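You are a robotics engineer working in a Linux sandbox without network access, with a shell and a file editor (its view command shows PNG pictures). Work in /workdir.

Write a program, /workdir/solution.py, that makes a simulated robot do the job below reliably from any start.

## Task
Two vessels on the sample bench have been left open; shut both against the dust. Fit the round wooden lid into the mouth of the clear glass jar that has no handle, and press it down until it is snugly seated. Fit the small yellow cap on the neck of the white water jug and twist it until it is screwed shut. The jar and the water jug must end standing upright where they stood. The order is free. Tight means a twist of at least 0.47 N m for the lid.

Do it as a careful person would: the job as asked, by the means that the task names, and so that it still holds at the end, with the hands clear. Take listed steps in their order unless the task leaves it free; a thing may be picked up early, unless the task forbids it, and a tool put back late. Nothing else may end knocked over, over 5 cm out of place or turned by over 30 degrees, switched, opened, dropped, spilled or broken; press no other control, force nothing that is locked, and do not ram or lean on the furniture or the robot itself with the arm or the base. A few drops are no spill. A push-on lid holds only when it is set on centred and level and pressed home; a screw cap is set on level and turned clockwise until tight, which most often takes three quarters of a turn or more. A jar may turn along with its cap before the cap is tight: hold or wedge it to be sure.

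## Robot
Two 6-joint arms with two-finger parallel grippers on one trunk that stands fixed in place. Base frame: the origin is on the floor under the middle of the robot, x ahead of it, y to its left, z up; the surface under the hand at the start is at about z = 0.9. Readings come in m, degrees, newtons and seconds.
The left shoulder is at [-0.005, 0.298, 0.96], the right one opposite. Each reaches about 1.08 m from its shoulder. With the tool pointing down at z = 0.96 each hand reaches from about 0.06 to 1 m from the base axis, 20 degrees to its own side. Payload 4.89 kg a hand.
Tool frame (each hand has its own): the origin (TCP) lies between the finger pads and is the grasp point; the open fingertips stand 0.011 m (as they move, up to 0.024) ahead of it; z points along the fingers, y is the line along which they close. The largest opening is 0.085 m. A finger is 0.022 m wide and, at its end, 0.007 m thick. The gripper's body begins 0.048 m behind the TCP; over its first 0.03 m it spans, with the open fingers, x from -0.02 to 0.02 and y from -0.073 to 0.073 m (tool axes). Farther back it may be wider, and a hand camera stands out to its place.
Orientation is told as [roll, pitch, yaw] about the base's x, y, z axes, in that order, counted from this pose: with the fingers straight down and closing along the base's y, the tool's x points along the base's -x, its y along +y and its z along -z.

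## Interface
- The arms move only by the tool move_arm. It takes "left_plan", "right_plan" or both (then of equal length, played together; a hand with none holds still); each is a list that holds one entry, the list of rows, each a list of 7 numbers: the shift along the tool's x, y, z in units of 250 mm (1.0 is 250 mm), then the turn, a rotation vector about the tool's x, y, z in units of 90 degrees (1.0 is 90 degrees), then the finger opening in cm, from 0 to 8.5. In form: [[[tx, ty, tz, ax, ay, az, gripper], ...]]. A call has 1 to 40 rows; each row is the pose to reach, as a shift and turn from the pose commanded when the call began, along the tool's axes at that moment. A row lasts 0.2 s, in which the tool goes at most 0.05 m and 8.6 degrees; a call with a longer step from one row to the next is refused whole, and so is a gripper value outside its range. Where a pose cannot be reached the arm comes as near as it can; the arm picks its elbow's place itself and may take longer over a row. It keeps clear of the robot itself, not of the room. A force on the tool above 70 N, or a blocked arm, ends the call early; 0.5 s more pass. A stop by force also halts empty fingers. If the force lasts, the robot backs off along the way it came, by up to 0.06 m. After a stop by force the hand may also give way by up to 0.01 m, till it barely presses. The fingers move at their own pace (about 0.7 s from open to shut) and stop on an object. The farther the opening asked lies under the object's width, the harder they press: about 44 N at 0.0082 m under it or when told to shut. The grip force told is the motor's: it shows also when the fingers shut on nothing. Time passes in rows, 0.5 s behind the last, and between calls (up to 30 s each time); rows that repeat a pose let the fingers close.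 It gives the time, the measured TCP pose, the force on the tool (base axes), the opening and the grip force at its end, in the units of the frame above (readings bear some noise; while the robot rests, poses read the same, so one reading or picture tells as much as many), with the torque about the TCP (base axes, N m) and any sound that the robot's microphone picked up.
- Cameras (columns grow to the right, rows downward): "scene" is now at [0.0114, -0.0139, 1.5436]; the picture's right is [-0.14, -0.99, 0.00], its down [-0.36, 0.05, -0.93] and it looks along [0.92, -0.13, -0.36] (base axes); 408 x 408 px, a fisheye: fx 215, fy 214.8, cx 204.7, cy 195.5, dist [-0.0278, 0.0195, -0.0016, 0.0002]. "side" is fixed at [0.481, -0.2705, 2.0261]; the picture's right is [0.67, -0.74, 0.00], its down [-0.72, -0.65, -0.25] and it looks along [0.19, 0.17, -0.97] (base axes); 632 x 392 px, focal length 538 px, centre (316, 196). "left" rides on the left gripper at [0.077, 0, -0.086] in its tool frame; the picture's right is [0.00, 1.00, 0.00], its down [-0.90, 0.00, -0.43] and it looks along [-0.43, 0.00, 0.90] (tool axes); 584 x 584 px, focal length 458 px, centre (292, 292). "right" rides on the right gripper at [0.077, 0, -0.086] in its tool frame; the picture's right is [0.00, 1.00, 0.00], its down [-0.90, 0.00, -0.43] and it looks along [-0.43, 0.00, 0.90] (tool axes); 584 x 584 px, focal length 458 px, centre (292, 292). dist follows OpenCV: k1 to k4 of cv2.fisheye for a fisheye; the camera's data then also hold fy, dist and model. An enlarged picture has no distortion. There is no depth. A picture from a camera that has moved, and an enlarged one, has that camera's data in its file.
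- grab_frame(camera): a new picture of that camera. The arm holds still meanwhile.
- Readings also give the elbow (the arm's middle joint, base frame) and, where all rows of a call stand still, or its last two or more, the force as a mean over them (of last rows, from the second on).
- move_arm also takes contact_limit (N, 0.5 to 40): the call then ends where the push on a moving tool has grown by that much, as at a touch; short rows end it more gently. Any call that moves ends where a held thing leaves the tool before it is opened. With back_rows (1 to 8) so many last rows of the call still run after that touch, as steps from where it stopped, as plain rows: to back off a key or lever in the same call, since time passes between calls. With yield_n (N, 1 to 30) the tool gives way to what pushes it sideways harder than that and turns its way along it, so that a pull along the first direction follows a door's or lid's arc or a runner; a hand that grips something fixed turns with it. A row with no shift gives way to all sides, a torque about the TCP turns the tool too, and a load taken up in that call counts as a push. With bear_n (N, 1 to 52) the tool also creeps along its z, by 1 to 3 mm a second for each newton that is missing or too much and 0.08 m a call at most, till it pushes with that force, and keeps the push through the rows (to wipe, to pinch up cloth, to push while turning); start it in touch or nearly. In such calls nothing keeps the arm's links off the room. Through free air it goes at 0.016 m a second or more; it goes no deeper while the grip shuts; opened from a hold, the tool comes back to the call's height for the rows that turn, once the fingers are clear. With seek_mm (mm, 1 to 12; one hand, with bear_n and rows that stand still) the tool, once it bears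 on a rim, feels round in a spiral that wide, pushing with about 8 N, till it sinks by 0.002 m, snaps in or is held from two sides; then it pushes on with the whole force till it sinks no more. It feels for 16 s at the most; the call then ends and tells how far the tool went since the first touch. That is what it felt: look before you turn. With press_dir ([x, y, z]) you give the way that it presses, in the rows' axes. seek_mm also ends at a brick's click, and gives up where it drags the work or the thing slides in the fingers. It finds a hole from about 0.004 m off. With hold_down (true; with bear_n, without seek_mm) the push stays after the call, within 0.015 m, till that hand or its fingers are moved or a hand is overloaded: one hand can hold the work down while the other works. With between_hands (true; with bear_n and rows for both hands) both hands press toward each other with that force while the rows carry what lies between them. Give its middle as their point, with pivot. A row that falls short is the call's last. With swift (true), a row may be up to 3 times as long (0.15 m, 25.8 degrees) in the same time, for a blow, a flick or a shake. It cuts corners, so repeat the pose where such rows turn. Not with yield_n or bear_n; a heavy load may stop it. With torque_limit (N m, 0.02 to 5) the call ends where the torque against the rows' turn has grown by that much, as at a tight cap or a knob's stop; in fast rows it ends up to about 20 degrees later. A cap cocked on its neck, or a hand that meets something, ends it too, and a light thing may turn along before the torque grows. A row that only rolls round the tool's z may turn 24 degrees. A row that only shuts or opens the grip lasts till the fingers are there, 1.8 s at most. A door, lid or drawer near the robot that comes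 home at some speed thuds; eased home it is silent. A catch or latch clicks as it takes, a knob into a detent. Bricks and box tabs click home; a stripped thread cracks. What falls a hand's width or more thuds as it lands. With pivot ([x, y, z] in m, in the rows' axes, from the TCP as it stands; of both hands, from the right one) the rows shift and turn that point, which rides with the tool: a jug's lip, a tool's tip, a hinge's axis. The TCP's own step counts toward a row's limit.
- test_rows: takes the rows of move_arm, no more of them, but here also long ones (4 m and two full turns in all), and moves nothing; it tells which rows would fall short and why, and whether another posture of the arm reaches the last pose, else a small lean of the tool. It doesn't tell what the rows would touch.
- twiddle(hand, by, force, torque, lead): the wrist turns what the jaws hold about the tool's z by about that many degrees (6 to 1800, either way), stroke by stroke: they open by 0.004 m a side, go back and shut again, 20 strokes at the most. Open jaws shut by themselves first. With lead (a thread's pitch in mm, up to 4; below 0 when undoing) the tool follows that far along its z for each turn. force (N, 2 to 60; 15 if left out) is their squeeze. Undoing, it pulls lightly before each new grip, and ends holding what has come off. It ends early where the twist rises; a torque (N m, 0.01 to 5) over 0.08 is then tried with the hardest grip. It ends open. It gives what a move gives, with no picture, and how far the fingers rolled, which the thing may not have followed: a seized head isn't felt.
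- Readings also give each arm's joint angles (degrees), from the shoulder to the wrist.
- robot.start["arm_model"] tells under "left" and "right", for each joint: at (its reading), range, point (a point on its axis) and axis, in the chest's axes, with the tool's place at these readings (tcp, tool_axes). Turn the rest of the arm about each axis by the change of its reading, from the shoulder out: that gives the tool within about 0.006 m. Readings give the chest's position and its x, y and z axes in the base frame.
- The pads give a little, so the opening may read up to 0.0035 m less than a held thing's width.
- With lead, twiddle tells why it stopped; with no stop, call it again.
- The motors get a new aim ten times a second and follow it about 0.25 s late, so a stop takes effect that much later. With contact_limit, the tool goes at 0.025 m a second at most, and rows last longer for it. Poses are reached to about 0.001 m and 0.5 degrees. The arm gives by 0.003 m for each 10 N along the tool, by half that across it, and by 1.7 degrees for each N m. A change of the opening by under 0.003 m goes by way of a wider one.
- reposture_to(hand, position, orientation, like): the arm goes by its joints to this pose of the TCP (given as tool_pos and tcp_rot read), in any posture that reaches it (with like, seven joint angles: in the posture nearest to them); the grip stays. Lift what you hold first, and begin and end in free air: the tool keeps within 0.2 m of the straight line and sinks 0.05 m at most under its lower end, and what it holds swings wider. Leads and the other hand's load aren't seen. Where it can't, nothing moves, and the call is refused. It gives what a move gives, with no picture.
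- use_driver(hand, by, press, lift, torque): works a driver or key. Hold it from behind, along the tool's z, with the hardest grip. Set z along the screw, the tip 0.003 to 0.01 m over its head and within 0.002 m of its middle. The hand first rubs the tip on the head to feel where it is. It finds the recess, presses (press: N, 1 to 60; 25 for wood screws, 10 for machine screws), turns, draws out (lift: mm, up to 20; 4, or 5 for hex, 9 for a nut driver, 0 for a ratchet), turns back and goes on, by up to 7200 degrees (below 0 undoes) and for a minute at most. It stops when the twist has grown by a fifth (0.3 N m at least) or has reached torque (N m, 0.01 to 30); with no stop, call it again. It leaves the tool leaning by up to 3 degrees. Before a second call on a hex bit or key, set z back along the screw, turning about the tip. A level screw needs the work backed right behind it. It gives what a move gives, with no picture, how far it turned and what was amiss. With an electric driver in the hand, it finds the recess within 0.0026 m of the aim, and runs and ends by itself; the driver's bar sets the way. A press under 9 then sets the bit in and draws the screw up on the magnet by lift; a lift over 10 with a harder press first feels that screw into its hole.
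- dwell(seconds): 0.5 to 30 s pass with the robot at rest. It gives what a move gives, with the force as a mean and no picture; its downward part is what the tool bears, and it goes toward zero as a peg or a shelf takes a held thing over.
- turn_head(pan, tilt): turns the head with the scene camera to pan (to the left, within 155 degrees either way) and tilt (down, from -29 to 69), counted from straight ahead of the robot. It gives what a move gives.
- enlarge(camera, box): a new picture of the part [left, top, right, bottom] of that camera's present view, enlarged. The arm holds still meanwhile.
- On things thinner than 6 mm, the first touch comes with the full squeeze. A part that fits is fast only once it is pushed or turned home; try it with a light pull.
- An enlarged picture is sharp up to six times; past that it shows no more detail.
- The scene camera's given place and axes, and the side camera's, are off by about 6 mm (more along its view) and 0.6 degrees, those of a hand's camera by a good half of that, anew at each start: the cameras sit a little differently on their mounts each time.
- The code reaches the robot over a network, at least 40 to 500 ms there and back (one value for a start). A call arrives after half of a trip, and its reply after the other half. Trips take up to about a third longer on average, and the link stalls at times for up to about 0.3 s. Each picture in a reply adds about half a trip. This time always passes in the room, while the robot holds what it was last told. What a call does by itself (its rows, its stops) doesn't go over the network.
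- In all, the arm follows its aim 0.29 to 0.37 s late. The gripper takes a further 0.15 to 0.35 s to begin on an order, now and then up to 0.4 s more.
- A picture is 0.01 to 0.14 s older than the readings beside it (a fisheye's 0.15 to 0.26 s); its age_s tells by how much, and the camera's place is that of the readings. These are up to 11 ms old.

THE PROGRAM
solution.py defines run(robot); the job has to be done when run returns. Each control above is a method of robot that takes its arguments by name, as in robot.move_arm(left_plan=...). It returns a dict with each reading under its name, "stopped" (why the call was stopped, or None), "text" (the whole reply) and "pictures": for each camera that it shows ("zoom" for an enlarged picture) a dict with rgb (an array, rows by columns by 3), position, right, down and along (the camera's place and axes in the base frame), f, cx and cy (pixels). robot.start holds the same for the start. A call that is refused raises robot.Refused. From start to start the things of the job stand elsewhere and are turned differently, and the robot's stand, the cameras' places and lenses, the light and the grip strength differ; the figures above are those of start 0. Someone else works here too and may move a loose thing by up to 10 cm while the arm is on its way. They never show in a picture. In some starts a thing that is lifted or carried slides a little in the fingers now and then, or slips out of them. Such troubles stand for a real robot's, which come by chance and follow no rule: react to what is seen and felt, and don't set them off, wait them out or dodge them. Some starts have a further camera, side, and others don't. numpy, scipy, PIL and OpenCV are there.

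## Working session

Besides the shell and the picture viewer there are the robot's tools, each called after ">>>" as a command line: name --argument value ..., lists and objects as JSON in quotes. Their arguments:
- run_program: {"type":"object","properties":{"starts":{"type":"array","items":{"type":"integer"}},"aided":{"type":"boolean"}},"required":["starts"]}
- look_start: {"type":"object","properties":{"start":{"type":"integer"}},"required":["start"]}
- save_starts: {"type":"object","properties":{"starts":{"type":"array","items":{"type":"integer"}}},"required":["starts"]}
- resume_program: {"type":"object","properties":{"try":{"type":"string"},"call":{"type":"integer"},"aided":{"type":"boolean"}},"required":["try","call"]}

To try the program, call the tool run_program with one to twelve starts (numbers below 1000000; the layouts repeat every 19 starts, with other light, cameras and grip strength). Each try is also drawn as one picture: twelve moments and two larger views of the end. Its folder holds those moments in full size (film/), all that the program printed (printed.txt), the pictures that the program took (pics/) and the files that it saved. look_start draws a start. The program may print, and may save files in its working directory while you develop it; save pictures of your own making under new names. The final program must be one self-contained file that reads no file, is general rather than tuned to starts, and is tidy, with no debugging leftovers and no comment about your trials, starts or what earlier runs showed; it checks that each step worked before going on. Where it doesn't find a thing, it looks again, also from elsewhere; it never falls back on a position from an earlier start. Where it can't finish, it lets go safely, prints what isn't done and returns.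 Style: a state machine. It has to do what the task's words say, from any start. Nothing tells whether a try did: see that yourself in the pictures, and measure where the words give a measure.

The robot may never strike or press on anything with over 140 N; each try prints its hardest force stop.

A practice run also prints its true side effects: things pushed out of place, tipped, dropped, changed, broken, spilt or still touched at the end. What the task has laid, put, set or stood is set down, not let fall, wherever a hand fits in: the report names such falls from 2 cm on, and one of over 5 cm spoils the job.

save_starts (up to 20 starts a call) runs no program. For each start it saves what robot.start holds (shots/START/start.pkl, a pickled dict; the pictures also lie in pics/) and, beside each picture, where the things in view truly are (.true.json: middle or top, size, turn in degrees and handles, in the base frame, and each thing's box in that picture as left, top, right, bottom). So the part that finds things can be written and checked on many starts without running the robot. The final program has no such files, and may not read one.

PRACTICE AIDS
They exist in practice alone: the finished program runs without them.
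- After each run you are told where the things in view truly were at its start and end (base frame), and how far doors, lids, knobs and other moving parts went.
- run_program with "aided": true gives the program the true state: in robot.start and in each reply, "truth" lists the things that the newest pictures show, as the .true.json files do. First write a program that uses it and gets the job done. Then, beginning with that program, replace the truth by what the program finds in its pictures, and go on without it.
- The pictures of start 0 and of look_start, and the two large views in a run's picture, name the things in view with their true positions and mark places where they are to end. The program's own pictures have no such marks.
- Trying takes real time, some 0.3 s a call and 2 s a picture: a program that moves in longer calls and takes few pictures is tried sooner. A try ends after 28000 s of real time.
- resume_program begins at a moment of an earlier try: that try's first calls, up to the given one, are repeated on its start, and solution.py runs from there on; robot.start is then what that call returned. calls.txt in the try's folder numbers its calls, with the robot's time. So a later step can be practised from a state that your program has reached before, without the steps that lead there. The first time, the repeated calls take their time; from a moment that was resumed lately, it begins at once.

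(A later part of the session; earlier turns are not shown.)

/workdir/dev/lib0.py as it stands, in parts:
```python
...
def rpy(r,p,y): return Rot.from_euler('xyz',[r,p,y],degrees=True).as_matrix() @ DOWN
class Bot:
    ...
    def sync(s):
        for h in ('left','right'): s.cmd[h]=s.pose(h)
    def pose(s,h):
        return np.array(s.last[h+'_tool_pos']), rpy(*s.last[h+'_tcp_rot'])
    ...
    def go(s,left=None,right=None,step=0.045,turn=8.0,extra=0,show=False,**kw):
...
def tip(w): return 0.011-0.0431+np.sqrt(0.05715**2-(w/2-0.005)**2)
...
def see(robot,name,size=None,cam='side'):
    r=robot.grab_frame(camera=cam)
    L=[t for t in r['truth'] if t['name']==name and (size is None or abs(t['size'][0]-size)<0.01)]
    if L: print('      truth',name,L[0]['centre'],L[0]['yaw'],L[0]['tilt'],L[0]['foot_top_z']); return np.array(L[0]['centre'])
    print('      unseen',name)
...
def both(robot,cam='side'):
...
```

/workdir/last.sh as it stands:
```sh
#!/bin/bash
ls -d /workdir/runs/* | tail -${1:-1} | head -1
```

```bash
cd /workdir; head -32 $(./last.sh)/printed.txt | cut -c1-200
```

```text
      truth lid [0.823, -0.096, 1.091] -136.0 0 [1.08, 1.102]
STOP stopped in row 10 (right hand): the force on the tool changed by as much as was asked; the commanded pose now lies on the row's line, as far along as the tool got
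touch t 108.9 [0.8239, -0.0945, 1.1267] [-0.1, -19.9, 49.9] F [-0.4, 0.2, 1.0] T [0.0, 0.0, 0.01] w 0.0375 0.4 ["stopped in row 10 (right hand): the force on the tool changed by as much as was asked; 
F15 turn0 t 110.6 [0.8236, -0.0944, 1.1262] [-0.3, -20.2, 50.0] F [0.9, 0.3, 10.3] T [0.01, 0.02, 0.01] w 0.0383 0.9 
      M [-0.04  0.22  0.01]
      jug [0.823, -0.096, 0.999] 173.0 0 cap [0.823, -0.096, 1.091] -136.0 0 rel 309
F30 turn0 t 112.6 [0.8233, -0.0944, 1.1257] [-0.5, -20.7, 50.1] F [-0.2, 3.1, 25.6] T [0.04, 0.03, -0.05] w 0.0396 4.9 
      M [-0.62 -0.02 -0.05]
      jug [0.823, -0.096, 0.999] 173.0 0 cap [0.823, -0.096, 1.091] -136.0 0 rel 309
F45 turn0 t 114.7 [0.8227, -0.0937, 1.1251] [-0.9, -21.0, 50.2] F [-0.2, 1.3, 39.2] T [-0.09, -0.01, -0.29] w 0.0416 9.0 
      M [-0.29 -0.04 -0.29]
      jug [0.823, -0.096, 0.999] 173.0 0 cap [0.823, -0.096, 1.091] -136.0 0 rel 309
F55 turn0 t 116.5 [0.8224, -0.0938, 1.1247] [-1.3, -21.4, 50.3] F [-0.2, 1.6, 53.8] T [-0.15, -0.05, -0.29] w 0.0442 14.5 
      M [-0.39 -0.06 -0.29]
      jug [0.823, -0.096, 0.999] 173.0 0 cap [0.823, -0.096, 1.091] -136.0 0 rel 309
F55 turn0 t 118.2 [0.8223, -0.0937, 1.1246] [-1.3, -21.4, 50.3] F [1.1, 1.6, 54.0] T [-0.2, -0.06, -0.33] w 0.0442 14.6 
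      M [-0.44  0.22 -0.33]
      jug [0.823, -0.096, 0.999] 173.0 0 cap [0.823, -0.096, 1.091] -136.0 0 rel 309
F55 turn5 t 120.2 [0.8217, -0.0924, 1.1242] [-2.1, -21.2, 46.9] F [-2.4, 0.5, 55.3] T [-0.5, -0.34, 0.55] w 0.0448 16.0 
      M [-0.41 -0.81  0.56]
      jug [0.823, -0.096, 0.999] 173.0 0 cap [0.823, -0.096, 1.091] -139.0 0 rel 312
F55 turn5 t 122.3 [0.8221, -0.0924, 1.1242] [-2.1, -21.5, 42.1] F [0.0, 1.7, 52.6] T [-0.52, -0.37, 0.65] w 0.0444 15.9 
      M [-0.71 -0.32  0.65]
      jug [0.823, -0.096, 0.999] 173.0 0 cap [0.823, -0.096, 1.091] -143.0 0 rel 316
F55 turn5 t 124.4 [0.8238, -0.0919, 1.1239] [-2.5, -21.9, 36.8] F [4.0, 1.8, 54.6] T [-0.64, -0.46, 0.44] w 0.0439 13.8 
      M [-0.82  0.39  0.43]
      jug [0.823, -0.096, 0.999] 173.0 0 cap [0.823, -0.096, 1.09] -144.0 0 rel 317
F55 turn5 t 126.4 [0.8265, -0.0924, 1.1236] [-2.4, -22.1, 31.8] F [8.6, 0.5, 53.3] T [-0.73, -0.52, 0.41] w 0.0451 14.7 
      M [-0.65  1.22  0.38]
      jug [0.823, -0.096, 0.999] 173.0 0 cap [0.823, -0.096, 1.09] -144.0 0 rel 317
F55 turn5 t 128.5 [0.8302, -0.0943, 1.1227] [-1.7, -21.9, 26.0] F [9.6, -3.7, 53.9] T [-0.65, -0.34, 0.26] w 0.0468 17.6 
      M [0.27 1.41 0.22]
```

```bash
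cd /workdir; cat > dev/e9.py <<'E'
def top(c,z,yaw,t,w):
    R=rpy(0,-t,yaw)
    return np.array([c[0],c[1],z])-R@np.array([0.011,0,tip(w)]),R,w*100
def run(robot):
    b=Bot(robot); b.grip['right']=6; ly=0
    for T,W in ((20,0.028),(35,0.028),(35,0.034),(20,0.022)):
        jug=see(robot,'lid',0.048,'right'); Y=35
        b.go(right=top(jug,1.15,Y,T,W),extra=2); b.sync(); b.go(right=top(jug,1.11,Y,T,W),step=0.01); b.sync(); b.go(right=top(jug,1.107,Y,T,W),step=0.01)
        r=b.go(right=top(jug,1.09,Y,T,W),step=0.001,contact_limit=3); print('=====',T,W)
        ct=np.array([0.011,0,tip(W)])
        def wrench():
            pm,Rm=b.pose('right'); f=np.array(b.last['right_contact_force']); t=np.array(b.last['right_ft_torque'])
            u=np.cross([0,0,1],Rm[:,1]); u/=np.linalg.norm(u)
            return f,t+np.cross(-Rm@ct,f),u,pm+Rm@ct
        def step(F,turn,show=True):
            p,R=b.cmd['right']; f,m,u,_=wrench()
            c=p+R@ct+(f-[0,0,F])*[0.0003,0.0003,0.0005]
            R=Rot.from_rotvec(u*(m@u)*2.5-np.array([0,0,turn]),degrees=True).as_matrix()@R
            r=b.go(right=(c-R@ct,R,W*100),step=0.004,turn=2,extra=3)
            f,m,u,c=wrench()
            if show:
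                print('F%d turn%d'%(F,turn),f,'roll %.2f twist %.2f'%(m@u,m[2]),'w',r['right_width'],r['right_grip_force'],np.round((c-jug)*1000,1),r['right_tcp_rot'],end=' '); both(robot,'right')
            return m[2]
        for F in (15,30,45,55): step(F,0,False)
        for k in range(ly): step(55,-4,k==ly-1)
        ly=6
        for k in range(11):
            if step(55,3)>0.75: break
        for F in (35,15,0): step(F,0,F==0)
        b.go(right=(b.cmd['right'][0]+[0,0,0.04],b.cmd['right'][1],W*100))
E
cat dev/lib0.py dev/e9.py > solution.py
```

```text
(no output)
```

>>> resume_program --try "runs/009_start2" --call 73 --aided true

```text
start 2: the program ran to its end; ended at 306 s after 165 calls; force stops 0; side effects: none; picture: runs/012_start2/film.png
truly, at the start (base frame, m): sample jar middle [0.533, 0.007, 0.982], turned 80.0 degrees; deionised water jug middle [0.821, -0.095, 0.999], turned -164.0 degrees; measuring jug middle [0.58, -0.308, 0.972], turned -70.0 degrees; lid middle [0.58, 0.21, 0.913], turned 90.0 degrees; lid middle [0.54, -0.15, 0.911], turned 90.0 degrees
truly, at the end (base frame, m): sample jar middle [0.533, 0.007, 0.982], turned 80.0 degrees; deionised water jug middle [0.823, -0.096, 0.999], turned 172.0 degrees; lid middle [0.823, -0.096, 1.091], turned -143.0 degrees; ink pad middle [0.76, 0.052, 0.908], turned -90.0 degrees; spray bottle middle [0.98, 0.15, 1.035], turned -90.0 degrees; rubber stamp middle [0.78, 0.192, 0.939], turned -90.0 degrees; measuring jug middle [0.58, -0.308, 0.972], turned -70.0 degrees; analyser plug middle [1.039, -0.39, 1.06], turned 90.0 degrees; sponge middle [0.54, 0.35, 0.916]; lid middle [0.522, 0.21, 0.913], turned 90.0 degrees; analyser cord middle [0.917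, -0.438, 0.944]
truly, parts that move: spray bottle trigger turns from 0 (shut) to 20 (open) degrees: -0 at the start, -0 to -0 on the way, -0 at the end
ong as the tool got
===== 20 0.022
F55 turn-4 [ 0.1  1.5 54.6] roll -0.16 twist -0.37 w 0.0269 10.3 [1.2 3.1 8.1] [-0.6, -21.3, 58.6]       jug [0.823, -0.096, 0.999] 173.0 0 cap [0.823, -0.096, 1.091] -142.0 0 rel 315
F55 turn3 [-1.   1.  56.4] roll 0.18 twist 0.37 w 0.0272 10.9 [1.  3.4 8. ] [-0.6, -21.4, 57.2]       jug [0.823, -0.096, 0.999] 173.0 0 cap [0.823, -0.096, 1.091] -142.0 0 rel 315
F55 turn3 [-0.6  0.7 53.5] roll 0.14 twist 0.29 w 0.0268 9.9 [1.7 3.7 8. ] [-1.1, -21.8, 54.0]       jug [0.823, -0.096, 0.999] 173.0 0 cap [0.823, -0.096, 1.091] -142.0 0 rel 315
F55 turn3 [ 0.1  1.9 53.3] roll 0.21 twist 0.28 w 0.0272 10.6 [1.9 4.2 7.6] [-1.6, -21.6, 51.2]       jug [0.823, -0.096, 0.999] 173.0 0 cap [0.823, -0.096, 1.091] -142.0 0 rel 315
F55 turn3 [ 2.7  1.8 54. ] roll 0.32 twist 0.25 w 0.0272 10.5 [1.9 4.6 7.8] [-2.4, -21.6, 48.4]       jug [0.823, -0.096, 0.999] 173.0 0 cap [0.823, -0.096, 1.091] -142.0 0 rel 315
F55 turn3 [-0.3 -1.  55.4] roll 0.35 twist 0.16 w 0.0276 10.7 [2.6 5.  7.6] [-3.3, -21.9, 45.5]       jug [0.823, -0.096, 0.999] 172.0 0 cap [0.823, -0.096, 1.091] -142.0 0 rel 314
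F55 turn3 [ 3.3  3.  53.3] roll 0.37 twist 0.23 w 0.0276 10.6 [3.1 5.1 7.5] [-4.0, -22.1, 43.1]       jug [0.823, -0.096, 0.999] 172.0 0 cap [0.823, -0.096, 1.091] -143.0 0 rel 315
F55 turn3 [ 2.3  2.1 53.7] roll 0.44 twist 0.20 w 0.0276 10.7 [3.5 5.4 6.9] [-5.4, -22.0, 40.3]       jug [0.823, -0.096, 0.999] 172.0 0 cap [0.823, -0.096, 1.091] -143.0 0 rel 315
F55 turn3 [ 2.4 -1.1 53.2] roll 0.41 twist 0.15 w 0.0282 10.8 [4.6 5.6 6.7] [-6.4, -22.2, 37.5]       jug [0.823, -0.096, 0.999] 172.0 0 cap [0.823, -0.096, 1.091] -143.0 0 rel 315
F55 turn3 [ 3.7 -1.1 55.8] roll 0.39 twist 0.18 w 0.0283 11.5 [5.3 5.4 6.3] [-7.6, -22.3, 35.1]       jug [0.823, -0.096, 0.999] 172.0 0 cap [0.823, -0.096, 1.091] -143.0 0 rel 315
F55 turn3 [ 4.  -1.4 53.9] roll 0.38 twist 0.12 w 0.0288 11.6 [5.9 4.9 6.1] [-8.4, -21.9, 32.4]       jug [0.823, -0.096, 0.999] 172.0 0 cap [0.823, -0.096, 1.091] -143.0 0 rel 315
F55 turn3 [ 3.4 -0.6 55.1] roll 0.33 twist -0.07 w 0.0288 12.5 [7.4 3.8 5.7] [-9.6, -22.3, 29.4]       jug [0.823, -0.096, 0.999] 172.0 0 cap [0.823, -0.096, 1.091] -143.0 0 rel 315
F0 turn0 [-1.  -0.3  6.9] roll -0.02 twist -0.02 w 0.0239 0.0 [7.  4.1 7.6] [-9.5, -20.3, 29.5]       jug [0.823, -0.096, 0.999] 172.0 0 cap [0.823, -0.096, 1.091] -143.0 0 rel 315
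STOP stopped in row 1 (right hand): the held thing left the tool; the commanded pose is now the measured one
```

```bash
cd /workdir; cat $(./last.sh)/printed.txt | grep -v STOP | sed 's/cap \[.*rel/rel/; s/  */ /g' | cut -c1-200
```

```text
 truth lid [0.823, -0.096, 1.091] -136.0 0 [1.08, 1.102]
===== 20 0.028
F55 turn3 [-1.4 1.4 53.4] roll 0.30 twist 0.42 w 0.0328 10.7 [0.1 1.8 8.4] [-1.3, -21.9, 33.2] jug [0.823, -0.096, 0.999] 173.0 0 rel 310
F55 turn3 [ 3.1 3.7 52.7] roll 0.38 twist 0.43 w 0.0326 11.3 [0.5 2.2 8. ] [-2.1, -22.0, 30.8] jug [0.823, -0.096, 0.999] 173.0 0 rel 310
F55 turn3 [ 2.9 0.3 54.5] roll 0.47 twist 0.30 w 0.0338 12.7 [1. 3.2 7.6] [-3.4, -21.8, 27.8] jug [0.823, -0.096, 0.999] 173.0 0 rel 310
F55 turn3 [ 2.4 1.3 54.2] roll 0.53 twist 0.29 w 0.0338 13.7 [2.2 3.2 7.1] [-4.8, -22.0, 25.1] jug [0.823, -0.096, 0.999] 173.0 0 rel 310
F55 turn3 [ 3.9 1.6 54.5] roll 0.65 twist 0.23 w 0.0345 13.3 [3. 3.2 6.7] [-6.5, -22.0, 22.8] jug [0.823, -0.096, 0.999] 173.0 0 rel 310
F55 turn3 [ 4.4 1.2 52.7] roll 0.65 twist 0.10 w 0.0338 12.0 [4. 3.1 6.2] [-8.2, -21.9, 20.4] jug [0.823, -0.096, 0.999] 173.0 0 rel 310
F55 turn3 [ 3.2 -1.1 54.1] roll 0.70 twist 0.16 w 0.0338 11.3 [4.9 2.8 5.8] [-10.2, -22.1, 17.8] jug [0.823, -0.096, 0.999] 173.0 0 rel 310
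F55 turn3 [ 2.2 -1.5 54.3] roll 0.71 twist 0.13 w 0.0342 11.5 [5.5 2.8 5.2] [-12.2, -21.9, 15.4] jug [0.823, -0.096, 0.999] 173.0 0 rel 310
F55 turn3 [ 4. -0.1 55.4] roll 0.79 twist 0.16 w 0.0342 11.5 [6.7 2.7 4.5] [-13.7, -21.9, 12.9] jug [0.823, -0.096, 0.999] 173.0 0 rel 310
F55 turn3 [ 2.6 0.3 53.1] roll 0.72 twist 0.13 w 0.0342 10.5 [7.5 2.3 4.4] [-15.9, -21.6, 10.7] jug [0.823, -0.096, 0.999] 173.0 0 rel 310
F55 turn3 [ 5.5 0.7 55.2] roll 0.78 twist 0.13 w 0.0346 11.2 [8.2 2.2 3.6] [-17.8, -21.3, 8.4] jug [0.823, -0.096, 0.999] 173.0 0 rel 310
F0 turn0 [-1.7 -1.2 4.7] roll 0.02 twist 0.02 w 0.0308 1.0 [8.1 1.5 5.5] [-19.7, -18.9, 8.4] jug [0.823, -0.096, 0.999] 173.0 0 rel 310
 truth lid [0.823, -0.096, 1.091] -137.0 0 [1.08, 1.102]
===== 35 0.028
F55 turn-4 [ 1.3 3. 55.7] roll -0.63 twist -0.19 w 0.034 11.1 [4.3 3.9 6.7] [8.5, -37.1, 53.6] jug [0.823, -0.096, 0.999] 173.0 0 rel 310
F55 turn3 [-2.4 -0.2 55.3] roll -0.42 twist 0.34 w 0.0334 10.8 [4. 3.5 6.6] [10.0, -36.7, 50.7] jug [0.823, -0.096, 0.999] 173.0 0 rel 310
F55 turn3 [ 0. -1.1 52.5] roll -0.42 twist 0.35 w 0.0334 10.4 [3.2 2.9 6.4] [11.2, -36.8, 47.0] jug [0.823, -0.096, 0.999] 173.0 0 rel 310
F55 turn3 [ 0.5 -0.6 52.5] roll -0.53 twist 0.30 w 0.0338 11.1 [2.8 2.5 5.7] [13.0, -36.4, 42.9] jug [0.823, -0.096, 0.999] 173.0 0 rel 310
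F55 turn3 [-2.5 -4.2 56.1] roll -0.58 twist 0.28 w 0.0346 11.9 [2.2 2.1 5.3] [14.6, -36.2, 39.3] jug [0.823, -0.096, 0.999] 173.0 0 rel 310
F55 turn3 [-3.4 -1.9 54. ] roll -0.60 twist 0.22 w 0.0349 11.1 [1.5 1.5 4.7] [16.7, -36.0, 34.9] jug [0.823, -0.096, 0.999] 173.0 0 rel 310
F55 turn3 [-1.1 -2.4 54.6] roll -0.63 twist 0.16 w 0.0349 11.1 [1. 1.2 4.5] [18.6, -35.6, 30.7] jug [0.823, -0.096, 0.999] 173.0 0 rel 310
F55 turn3 [-1.7 0.4 53.9] roll -0.63 twist 0.16 w 0.0352 11.9 [0. 1. 3.8] [21.0, -35.2, 26.4] jug [0.823, -0.096, 0.999] 173.0 0 rel 310
F55 turn3 [-2.2 -3.3 54.2] roll -0.64 twist 0.17 w 0.0352 11.9 [-0.5 0.5 3.5] [23.0, -34.9, 22.4] jug [0.823, -0.096, 0.999] 173.0 0 rel 310
F55 turn3 [-4.3 0.6 53.7] roll -0.63 twist 0.08 w 0.0356 11.2 [-1.3 0.4 3. ] [25.4, -34.5, 18.1] jug [0.823, -0.096, 0.999] 173.0 0 rel 310
F55 turn3 [-1.4 -1. 53.1] roll -0.61 twist 0.14 w 0.0353 10.1 [-2.2 0.2 2.7] [27.0, -33.8, 14.1] jug [0.823, -0.096, 0.999] 173.0 0 rel 310
F55 turn3 [-1.9 0.2 55.4] roll -0.56 twist -0.01 w 0.0357 14.6 [-2.9 0.3 2.6] [28.6, -33.5, 10.1] jug [0.823, -0.096, 0.999] 173.0 0 rel 310
F0 turn0 [-2.4 0.2 4.6] roll -0.00 twist 0.01 w 0.0312 0.6 [-3.4 0.8 4.2] [29.2, -31.0, 9.8] jug [0.823, -0.096, 0.999] 173.0 0 rel 310
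 truth lid [0.823, -0.096, 1.091] -137.0 0 [1.08, 1.102]
===== 35 0.034
F55 turn-4 [ 0.9 1.3 56.5] roll -0.19 twist -0.11 w 0.0388 12.6 [ 1.6 -0.5 8.5] [1.4, -37.1, 58.3] jug [0.823, -0.096, 0.999] 173.0 0 rel 288
F55 turn3 [-2.6 -1.2 54.2] roll 0.06 twist 0.06 w 0.0394 14.8 [ 2. -0.3 8.6] [2.3, -36.9, 55.3] jug [0.823, -0.096, 0.999] 173.0 0 rel 291
F55 turn3 [-0.5 -1.6 54.5] roll 0.00 twist 0.06 w 0.0394 13.9 [ 2. -0.4 8.6] [2.1, -36.9, 52.3] jug [0.823, -0.096, 0.999] 173.0 0 rel 294
F55 turn3 [ 3.2 0. 55.4] roll -0.05 twist 0.07 w 0.0387 12.5 [ 1.6 -0.5 8.5] [1.6, -37.2, 49.4] jug [0.823, -0.096, 0.999] 173.0 0 rel 297
F55 turn3 [ 0. 1.8 53.7] roll 0.09 twist 0.16 w 0.0387 13.1 [ 1.8 -0.7 8.5] [1.9, -37.1, 46.4] jug [0.823, -0.096, 0.999] 173.0 0 rel 299
F55 turn3 [-2.3 -0.7 55.6] roll 0.05 twist 0.26 w 0.0393 12.8 [ 1.8 -0.7 8.4] [2.0, -36.9, 43.6] jug [0.823, -0.096, 0.999] 173.0 0 rel 302
F55 turn3 [ 0.3 -2.2 54.2] roll 0.13 twist 0.36 w 0.0388 12.2 [ 1.5 -0.8 8.3] [1.9, -37.2, 40.8] jug [0.823, -0.096, 0.999] 173.0 0 rel 305
F55 turn3 [ 1.2 1.3 56.2] roll 0.08 twist 0.37 w 0.0383 11.3 [ 1.4 -0.9 8.4] [1.5, -37.5, 38.4] jug [0.823, -0.096, 0.999] 173.0 0 rel 307
F55 turn3 [-3.6 -0.4 53.7] roll 0.03 twist 0.51 w 0.0379 10.9 [ 1.3 -1. 8.5] [1.5, -37.2, 35.4] jug [0.823, -0.096, 0.999] 173.0 0 rel 310
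F55 turn3 [-0.2 -0.4 53.9] roll 0.15 twist 0.56 w 0.0377 9.9 [ 1.2 -1. 8.6] [1.5, -37.8, 32.5] jug [0.823, -0.096, 0.999] 172.0 0 rel 312
F55 turn3 [ 1.7 1.7 56.2] roll 0.21 twist 0.62 w 0.0377 9.4 [ 0.7 -0.4 8.5] [0.8, -37.7, 30.2] jug [0.823, -0.096, 0.999] 172.0 0 rel 314
F55 turn3 [-1.2 1.5 53.9] roll 0.23 twist 0.51 w 0.038 10.0 [0.9 0.6 8.6] [0.1, -37.8, 27.2] jug [0.823, -0.096, 0.999] 172.0 0 rel 315
F0 turn0 [-0.5 1. 0.5] roll 0.07 twist 0.01 w 0.0337 0.1 [ 1.6 -0.4 10.3] [-0.3, -35.0, 26.5] jug [0.823, -0.096, 0.999] 172.0 0 rel 315
 truth lid [0.823, -0.096, 1.091] -143.0 0 [1.08, 1.102]
===== 20 0.022
F55 turn-4 [ 0.1 1.5 54.6] roll -0.16 twist -0.37 w 0.0269 10.3 [1.2 3.1 8.1] [-0.6, -21.3, 58.6] jug [0.823, -0.096, 0.999] 173.0 0 rel 315
F55 turn3 [-1. 1. 56.4] roll 0.18 twist 0.37 w 0.0272 10.9 [1. 3.4 8. ] [-0.6, -21.4, 57.2] jug [0.823, -0.096, 0.999] 173.0 0 rel 315
F55 turn3 [-0.6 0.7 53.5] roll 0.14 twist 0.29 w 0.0268 9.9 [1.7 3.7 8. ] [-1.1, -21.8, 54.0] jug [0.823, -0.096, 0.999] 173.0 0 rel 315
F55 turn3 [ 0.1 1.9 53.3] roll 0.21 twist 0.28 w 0.0272 10.6 [1.9 4.2 7.6] [-1.6, -21.6, 51.2] jug [0.823, -0.096, 0.999] 173.0 0 rel 315
F55 turn3 [ 2.7 1.8 54. ] roll 0.32 twist 0.25 w 0.0272 10.5 [1.9 4.6 7.8] [-2.4, -21.6, 48.4] jug [0.823, -0.096, 0.999] 173.0 0 rel 315
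F55 turn3 [-0.3 -1. 55.4] roll 0.35 twist 0.16 w 0.0276 10.7 [2.6 5. 7.6] [-3.3, -21.9, 45.5] jug [0.823, -0.096, 0.999] 172.0 0 rel 314
F55 turn3 [ 3.3 3. 53.3] roll 0.37 twist 0.23 w 0.0276 10.6 [3.1 5.1 7.5] [-4.0, -22.1, 43.1] jug [0.823, -0.096, 0.999] 172.0 0 rel 315
F55 turn3 [ 2.3 2.1 53.7] roll 0.44 twist 0.20 w 0.0276 10.7 [3.5 5.4 6.9] [-5.4, -22.0, 40.3] jug [0.823, -0.096, 0.999] 172.0 0 rel 315
F55 turn3 [ 2.4 -1.1 53.2] roll 0.41 twist 0.15 w 0.0282 10.8 [4.6 5.6 6.7] [-6.4, -22.2, 37.5] jug [0.823, -0.096, 0.999] 172.0 0 rel 315
F55 turn3 [ 3.7 -1.1 55.8] roll 0.39 twist 0.18 w 0.0283 11.5 [5.3 5.4 6.3] [-7.6, -22.3, 35.1] jug [0.823, -0.096, 0.999] 172.0 0 rel 315
F55 turn3 [ 4. -1.4 53.9] roll 0.38 twist 0.12 w 0.0288 11.6 [5.9 4.9 6.1] [-8.4, -21.9, 32.4] jug [0.823, -0.096, 0.999] 172.0 0 rel 315
F55 turn3 [ 3.4 -0.6 55.1] roll 0.33 twist -0.07 w 0.0288 12.5 [7.4 3.8 5.7] [-9.6, -22.3, 29.4] jug [0.823, -0.096, 0.999] 172.0 0 rel 315
F0 turn0 [-1. -0.3 6.9] roll -0.02 twist -0.02 w 0.0239 0.0 [7. 4.1 7.6] [-9.5, -20.3, 29.5] jug [0.823, -0.096, 0.999] 172.0 0 rel 315
```

```bash
cd /workdir && ls -la . dev runs shots/0 shots/0/pics && cat dev/lib0.py
```

```text
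.:
total 60
drwxr-xr-x  8 agent agent 4096 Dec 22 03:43 .
drwxr-xr-x 22 root  root  4096 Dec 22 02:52 ..
drwxr-xr-x  2 agent agent 4096 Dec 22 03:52 dev
-rw-r--r--  1 agent agent  564 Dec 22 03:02 dump.py
-rw-r--r--  1 agent agent 1027 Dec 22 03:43 grid.py
-rwxr-xr-x  1 agent agent   60 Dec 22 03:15 last.sh
-rw-r--r--  1 agent agent  247 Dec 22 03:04 m.py
-rw-r--r--  1 agent agent  839 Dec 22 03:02 mont.py
drwxr-xr-x  2 agent agent 4096 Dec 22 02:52 pics
drwxr-xr-x 13 agent agent 4096 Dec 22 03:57 runs
drwxr-xr-x 21 agent agent 4096 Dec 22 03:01 shots
-rw-r--r--  1 agent agent 7586 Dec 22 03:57 solution.py
drwxr-xr-x  3 agent agent 4096 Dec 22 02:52 start0
drwxr-xr-x  2 agent agent 4096 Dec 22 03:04 v

dev:
total 52
drwxr-xr-x 2 agent agent 4096 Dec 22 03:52 .
drwxr-xr-x 8 agent agent 4096 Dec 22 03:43 ..
-rw-r--r-- 1 agent agent 1001 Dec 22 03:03 e1.py
-rw-r--r-- 1 agent agent  974 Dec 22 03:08 e2.py
-rw-r--r-- 1 agent agent 1760 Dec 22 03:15 e3.py
-rw-r--r-- 1 agent agent  641 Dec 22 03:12 e4.py
-rw-r--r-- 1 agent agent 1835 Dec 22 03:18 e5.py
-rw-r--r-- 1 agent agent 1394 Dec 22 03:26 e6.py
-rw-r--r-- 1 agent agent 3205 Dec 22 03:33 e7.py
-rw-r--r-- 1 agent agent 1111 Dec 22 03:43 e8.py
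-rw-r--r-- 1 agent agent 1683 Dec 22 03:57 e9.py
-rw-r--r-- 1 agent agent 5903 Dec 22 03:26 lib0.py

runs:
total 52
drwxr-xr-x 13 agent agent 4096 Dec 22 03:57 .
drwxr-xr-x  8 agent agent 4096 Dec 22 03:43 ..
drwxr-xr-x  4 agent agent 4096 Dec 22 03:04 002_start0
drwxr-xr-x  4 agent agent 4096 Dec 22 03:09 003_start2
drwxr-xr-x  4 agent agent 4096 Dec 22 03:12 004_start2
drwxr-xr-x  4 agent agent 4096 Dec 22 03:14 005_start2
drwxr-xr-x  4 agent agent 4096 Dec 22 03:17 006_start2
drwxr-xr-x  4 agent agent 4096 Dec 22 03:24 007_start2
drwxr-xr-x  4 agent agent 4096 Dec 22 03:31 008_start9
drwxr-xr-x  4 agent agent 4096 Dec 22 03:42 009_start2
drwxr-xr-x  4 agent agent 4096 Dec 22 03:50 010_start2
drwxr-xr-x  4 agent agent 4096 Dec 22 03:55 011_start2
drwxr-xr-x  4 agent agent 4096 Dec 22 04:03 012_start2

shots/0:
total 3232
drwxr-xr-x  3 agent agent    4096 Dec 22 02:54 .
drwxr-xr-x 21 agent agent    4096 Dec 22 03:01 ..
drwxr-xr-x  2 agent agent    4096 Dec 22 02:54 pics
-rw-r--r--  1 agent agent 3294134 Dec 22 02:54 start.pkl

shots/0/pics:
total 1432
drwxr-xr-x 2 agent agent   4096 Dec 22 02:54 .
drwxr-xr-x 3 agent agent   4096 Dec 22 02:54 ..
-rw-r--r-- 1 agent agent    195 Jan  1  1970 000_left.json
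-rw-r--r-- 1 agent agent 385224 Jan  1  1970 000_left.png
-rw-r--r-- 1 agent agent   1071 Jan  1  1970 000_left.true.json
-rw-r--r-- 1 agent agent    192 Jan  1  1970 000_right.json
-rw-r--r-- 1 agent agent 405826 Jan  1  1970 000_right.png
-rw-r--r-- 1 agent agent   1101 Jan  1  1970 000_right.true.json
-rw-r--r-- 1 agent agent    277 Jan  1  1970 000_scene.json
-rw-r--r-- 1 agent agent 231106 Jan  1  1970 000_scene.png
-rw-r--r-- 1 agent agent   1131 Jan  1  1970 000_scene.true.json
-rw-r--r-- 1 agent agent    198 Jan  1  1970 000_side.json
-rw-r--r-- 1 agent agent 392107 Jan  1  1970 000_side.png
-rw-r--r-- 1 agent agent   1132 Jan  1  1970 000_side.true.json
import numpy as np, cv2, pickle, time
from scipy.spatial.transform import Rotation as Rot
DOWN = np.diag([-1.0, 1.0, -1.0])
def rpy(r,p,y): return Rot.from_euler('xyz',[r,p,y],degrees=True).as_matrix() @ DOWN
class Bot:
    def __init__(s, robot):
        s.r=robot; s.last=robot.start; s.grip={'left':8.5,'right':8.5}; s.n=0; s.cmd={}; s.sync()
    def sync(s):
        for h in ('left','right'): s.cmd[h]=s.pose(h)
    def pose(s,h):
        return np.array(s.last[h+'_tool_pos']), rpy(*s.last[h+'_tcp_rot'])
    def rows(s,h,p,R,g,n=None,step=0.045,turn=8.0):
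        p0,R0=s.cmd[h]
        d=R0.T@(np.array(p)-p0); w=Rot.from_matrix(R0.T@R).as_rotvec()
        need=max(1,int(np.ceil(max(np.linalg.norm(d)/step,np.degrees(np.linalg.norm(w))/turn))))
        if n is None: return need
        return [[*map(float,d*k/n/0.25),*map(float,w*k/n/(np.pi/2)),float(g)] for k in range(1,n+1)]
    def go(s,left=None,right=None,step=0.045,turn=8.0,extra=0,show=False,**kw):
        T={h:t for h,t in (('left',left),('right',right)) if t is not None}
        for h,t in T.items():
            if len(t)>2: s.grip[h]=t[2]
        n=max(s.rows(h,t[0],t[1],0,None,step,turn) for h,t in T.items())
        n=min(n,40-extra)
        a={}
        for h,t in T.items():
            r=s.rows(h,t[0],t[1],s.grip[h],n); a[h+'_plan']=[r+[r[-1]]*extra]
        s.last=s.r.move_arm(**a,**kw)
        for h,t in T.items():
            s.cmd[h]=s.pose(h) if (s.last['stopped'] or 'bear_n' in kw) else (np.array(t[0],float),t[1])
        if show: print(s.last['text'])
        elif s.last['stopped']: print('STOP',s.last['stopped'])
        return s.last
    def save(s,name,pic):
        pickle.dump(pic,open(name+'.pkl','wb'))
    def truth(s,name,size=None):
        return [t for t in s.r.start['truth'] if t['name']==name and (size is None or abs(t['size'][0]-size)<0.01)][0]
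def brief(r,tag=''):
    print(tag,'t',r['clock'],'stop',r['stopped'])
    for h in ('left','right'):
        print('   ',h[0],r[h+'_tool_pos'],r[h+'_tcp_rot'],'F',r[h+'_contact_force'],'T',r[h+'_ft_torque'],'w',r[h+'_width'],r[h+'_grip_force'])
    known=('clock','left','right','chest','head')
    ex=[l for l in r['text'].split('\n') if not l.startswith(known)]
    if ex: print('    >>',ex)
def tip(w): return 0.011-0.0431+np.sqrt(0.05715**2-(w/2-0.005)**2)
def pair(c,z,ang,t,w,gap):
    out={}
    for h,a in (('left',ang),('right',ang+180)):
        u=np.array([np.cos(np.radians(a)),np.sin(np.radians(a)),0])
        R=rpy(0,-t,a+180)
        corner=np.array([c[0],c[1],z])+u*(np.sqrt(0.05**2-w*w/4)+gap)
        out[h]=(corner-R@np.array([-0.011,0,tip(w)]),R,w*100)
    return out
def tr(robot,cam='side'):
    r=robot.grab_frame(camera=cam)
    for t in r['truth']:
        if t['name'] in ('lid','sample jar','deionised water jug'): print('      truth',t['name'],t['centre'],t['yaw'],t['tilt'],t['foot_top_z'])
    return r
def extra(r):
    return [l for l in r['text'].split('\n') if not l.startswith(('clock','left','right','chest','head'))]
def test(b,n=1,**T):
    a={h+'_plan':[b.rows(h,t[0],t[1],t[2],n)] for h,t in T.items()}
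    return b.r.test_rows(**a)
def ik(h,p,R):
    m=np.diag([1.,-1.,1.]) if h=='left' else np.eye(3)
    p=m@p; z=m@R[:,2]; x=m@R[:,0]
    P=p-0.242*z-np.array([0.06,-0.42,0.96])
    d=np.hypot(P[0],P[1]); q1=np.arctan2(P[1],P[0])-np.arcsin(0.134/d)
    n=np.array([-np.sin(q1),np.cos(q1),0]); hd=np.array([np.cos(q1),np.sin(q1),0])
    e=np.cross(n,z); e/=np.linalg.norm(e)
    W=P+0.1*e; L=np.hypot(W@hd,W[2])
    q3=np.degrees(np.arccos(np.clip((L*L-0.425**2-0.392**2)/(2*0.425*0.392),-1,1)))
    q6=np.degrees(np.arctan2(np.cross(e,x)@z,e@x))
    return np.degrees(q1),L,q3,np.degrees(np.arccos(n@z)),q6
def err(b,tag=''):
    print('   err',tag,[(np.round((b.pose(h)[0]-b.cmd[h][0])*1000,1).tolist(),np.round(np.degrees(Rot.from_matrix(b.pose(h)[1]@b.cmd[h][1].T).as_rotvec()),1).tolist()) for h in ('left','right')])
def ft(r,tag=''):
    print(tag,'t',r['clock'],'L',r['left_contact_force'],r['left_ft_torque'],'R',r['right_contact_force'],r['right_ft_torque'],'z',r['left_tool_pos'][2],r['right_tool_pos'][2],r['left_width'],r['right_width'],r['stopped'] or '',extra(r) or '')
def see(robot,name,size=None,cam='side'):
    r=robot.grab_frame(camera=cam)
    L=[t for t in r['truth'] if t['name']==name and (size is None or abs(t['size'][0]-size)<0.01)]
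    if L: print('      truth',name,L[0]['centre'],L[0]['yaw'],L[0]['tilt'],L[0]['foot_top_z']); return np.array(L[0]['centre'])
    print('      unseen',name)
def capose(c,z,yaw,t,w=0.048):
    R=rpy(0,-t,yaw)
    return np.array([c[0],c[1],z])-R@np.array([0,0,tip(0.048)-0.008]),R,w*100
def stroke(b,c,y0,y1,t,g,dz=0,turn=6,hold=2,**kw):
    p0,R0=b.cmd['right']
    n=max(1,int(np.ceil(abs(y1-y0)/turn))); rows=[]
    ax=np.array([c[0],c[1],0])
    for k in range(1,n+1):
        Q=Rot.from_euler('z',(y1-y0)*k/n,degrees=True).as_matrix()
        p=ax+Q@(p0-ax)+[0,0,dz*k/n]; R=Q@R0
        rows.append([*map(float,R0.T@(p-p0)/0.25),*map(float,Rot.from_matrix(R0.T@R).as_rotvec()/(np.pi/2)),g])
    if 'bear_n' in kw: kw['press_dir']=(R0.T@[0,0,-1]).tolist()
    b.last=b.r.move_arm(right_plan=[rows+[rows[-1]]*hold],**kw)
    b.cmd['right']=b.pose('right') if (b.last['stopped'] or 'bear_n' in kw) else (p,R)
    b.grip['right']=g
    return b.last
def fr(r,tag=''):
    print(tag,'t',r['clock'],r['right_tool_pos'],r['right_tcp_rot'],'F',r['right_contact_force'],'T',r['right_ft_torque'],'w',r['right_width'],r['right_grip_force'],extra(r) or '')
def both(robot,cam='side'):
    r=robot.grab_frame(camera=cam); o={}
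    for t in r['truth']:
        if t['name']=='deionised water jug': o['jug']=t
        if t['name']=='lid' and t['size'][0]<0.06: o['cap']=t
    s='      '+' '.join(f"{k} {t['centre']} {t['yaw']} {t['tilt']}" for k,t in o.items())
    if len(o)==2: s+=' rel %.0f'%((o['jug']['yaw']-o['cap']['yaw'])%360)
    print(s)
```

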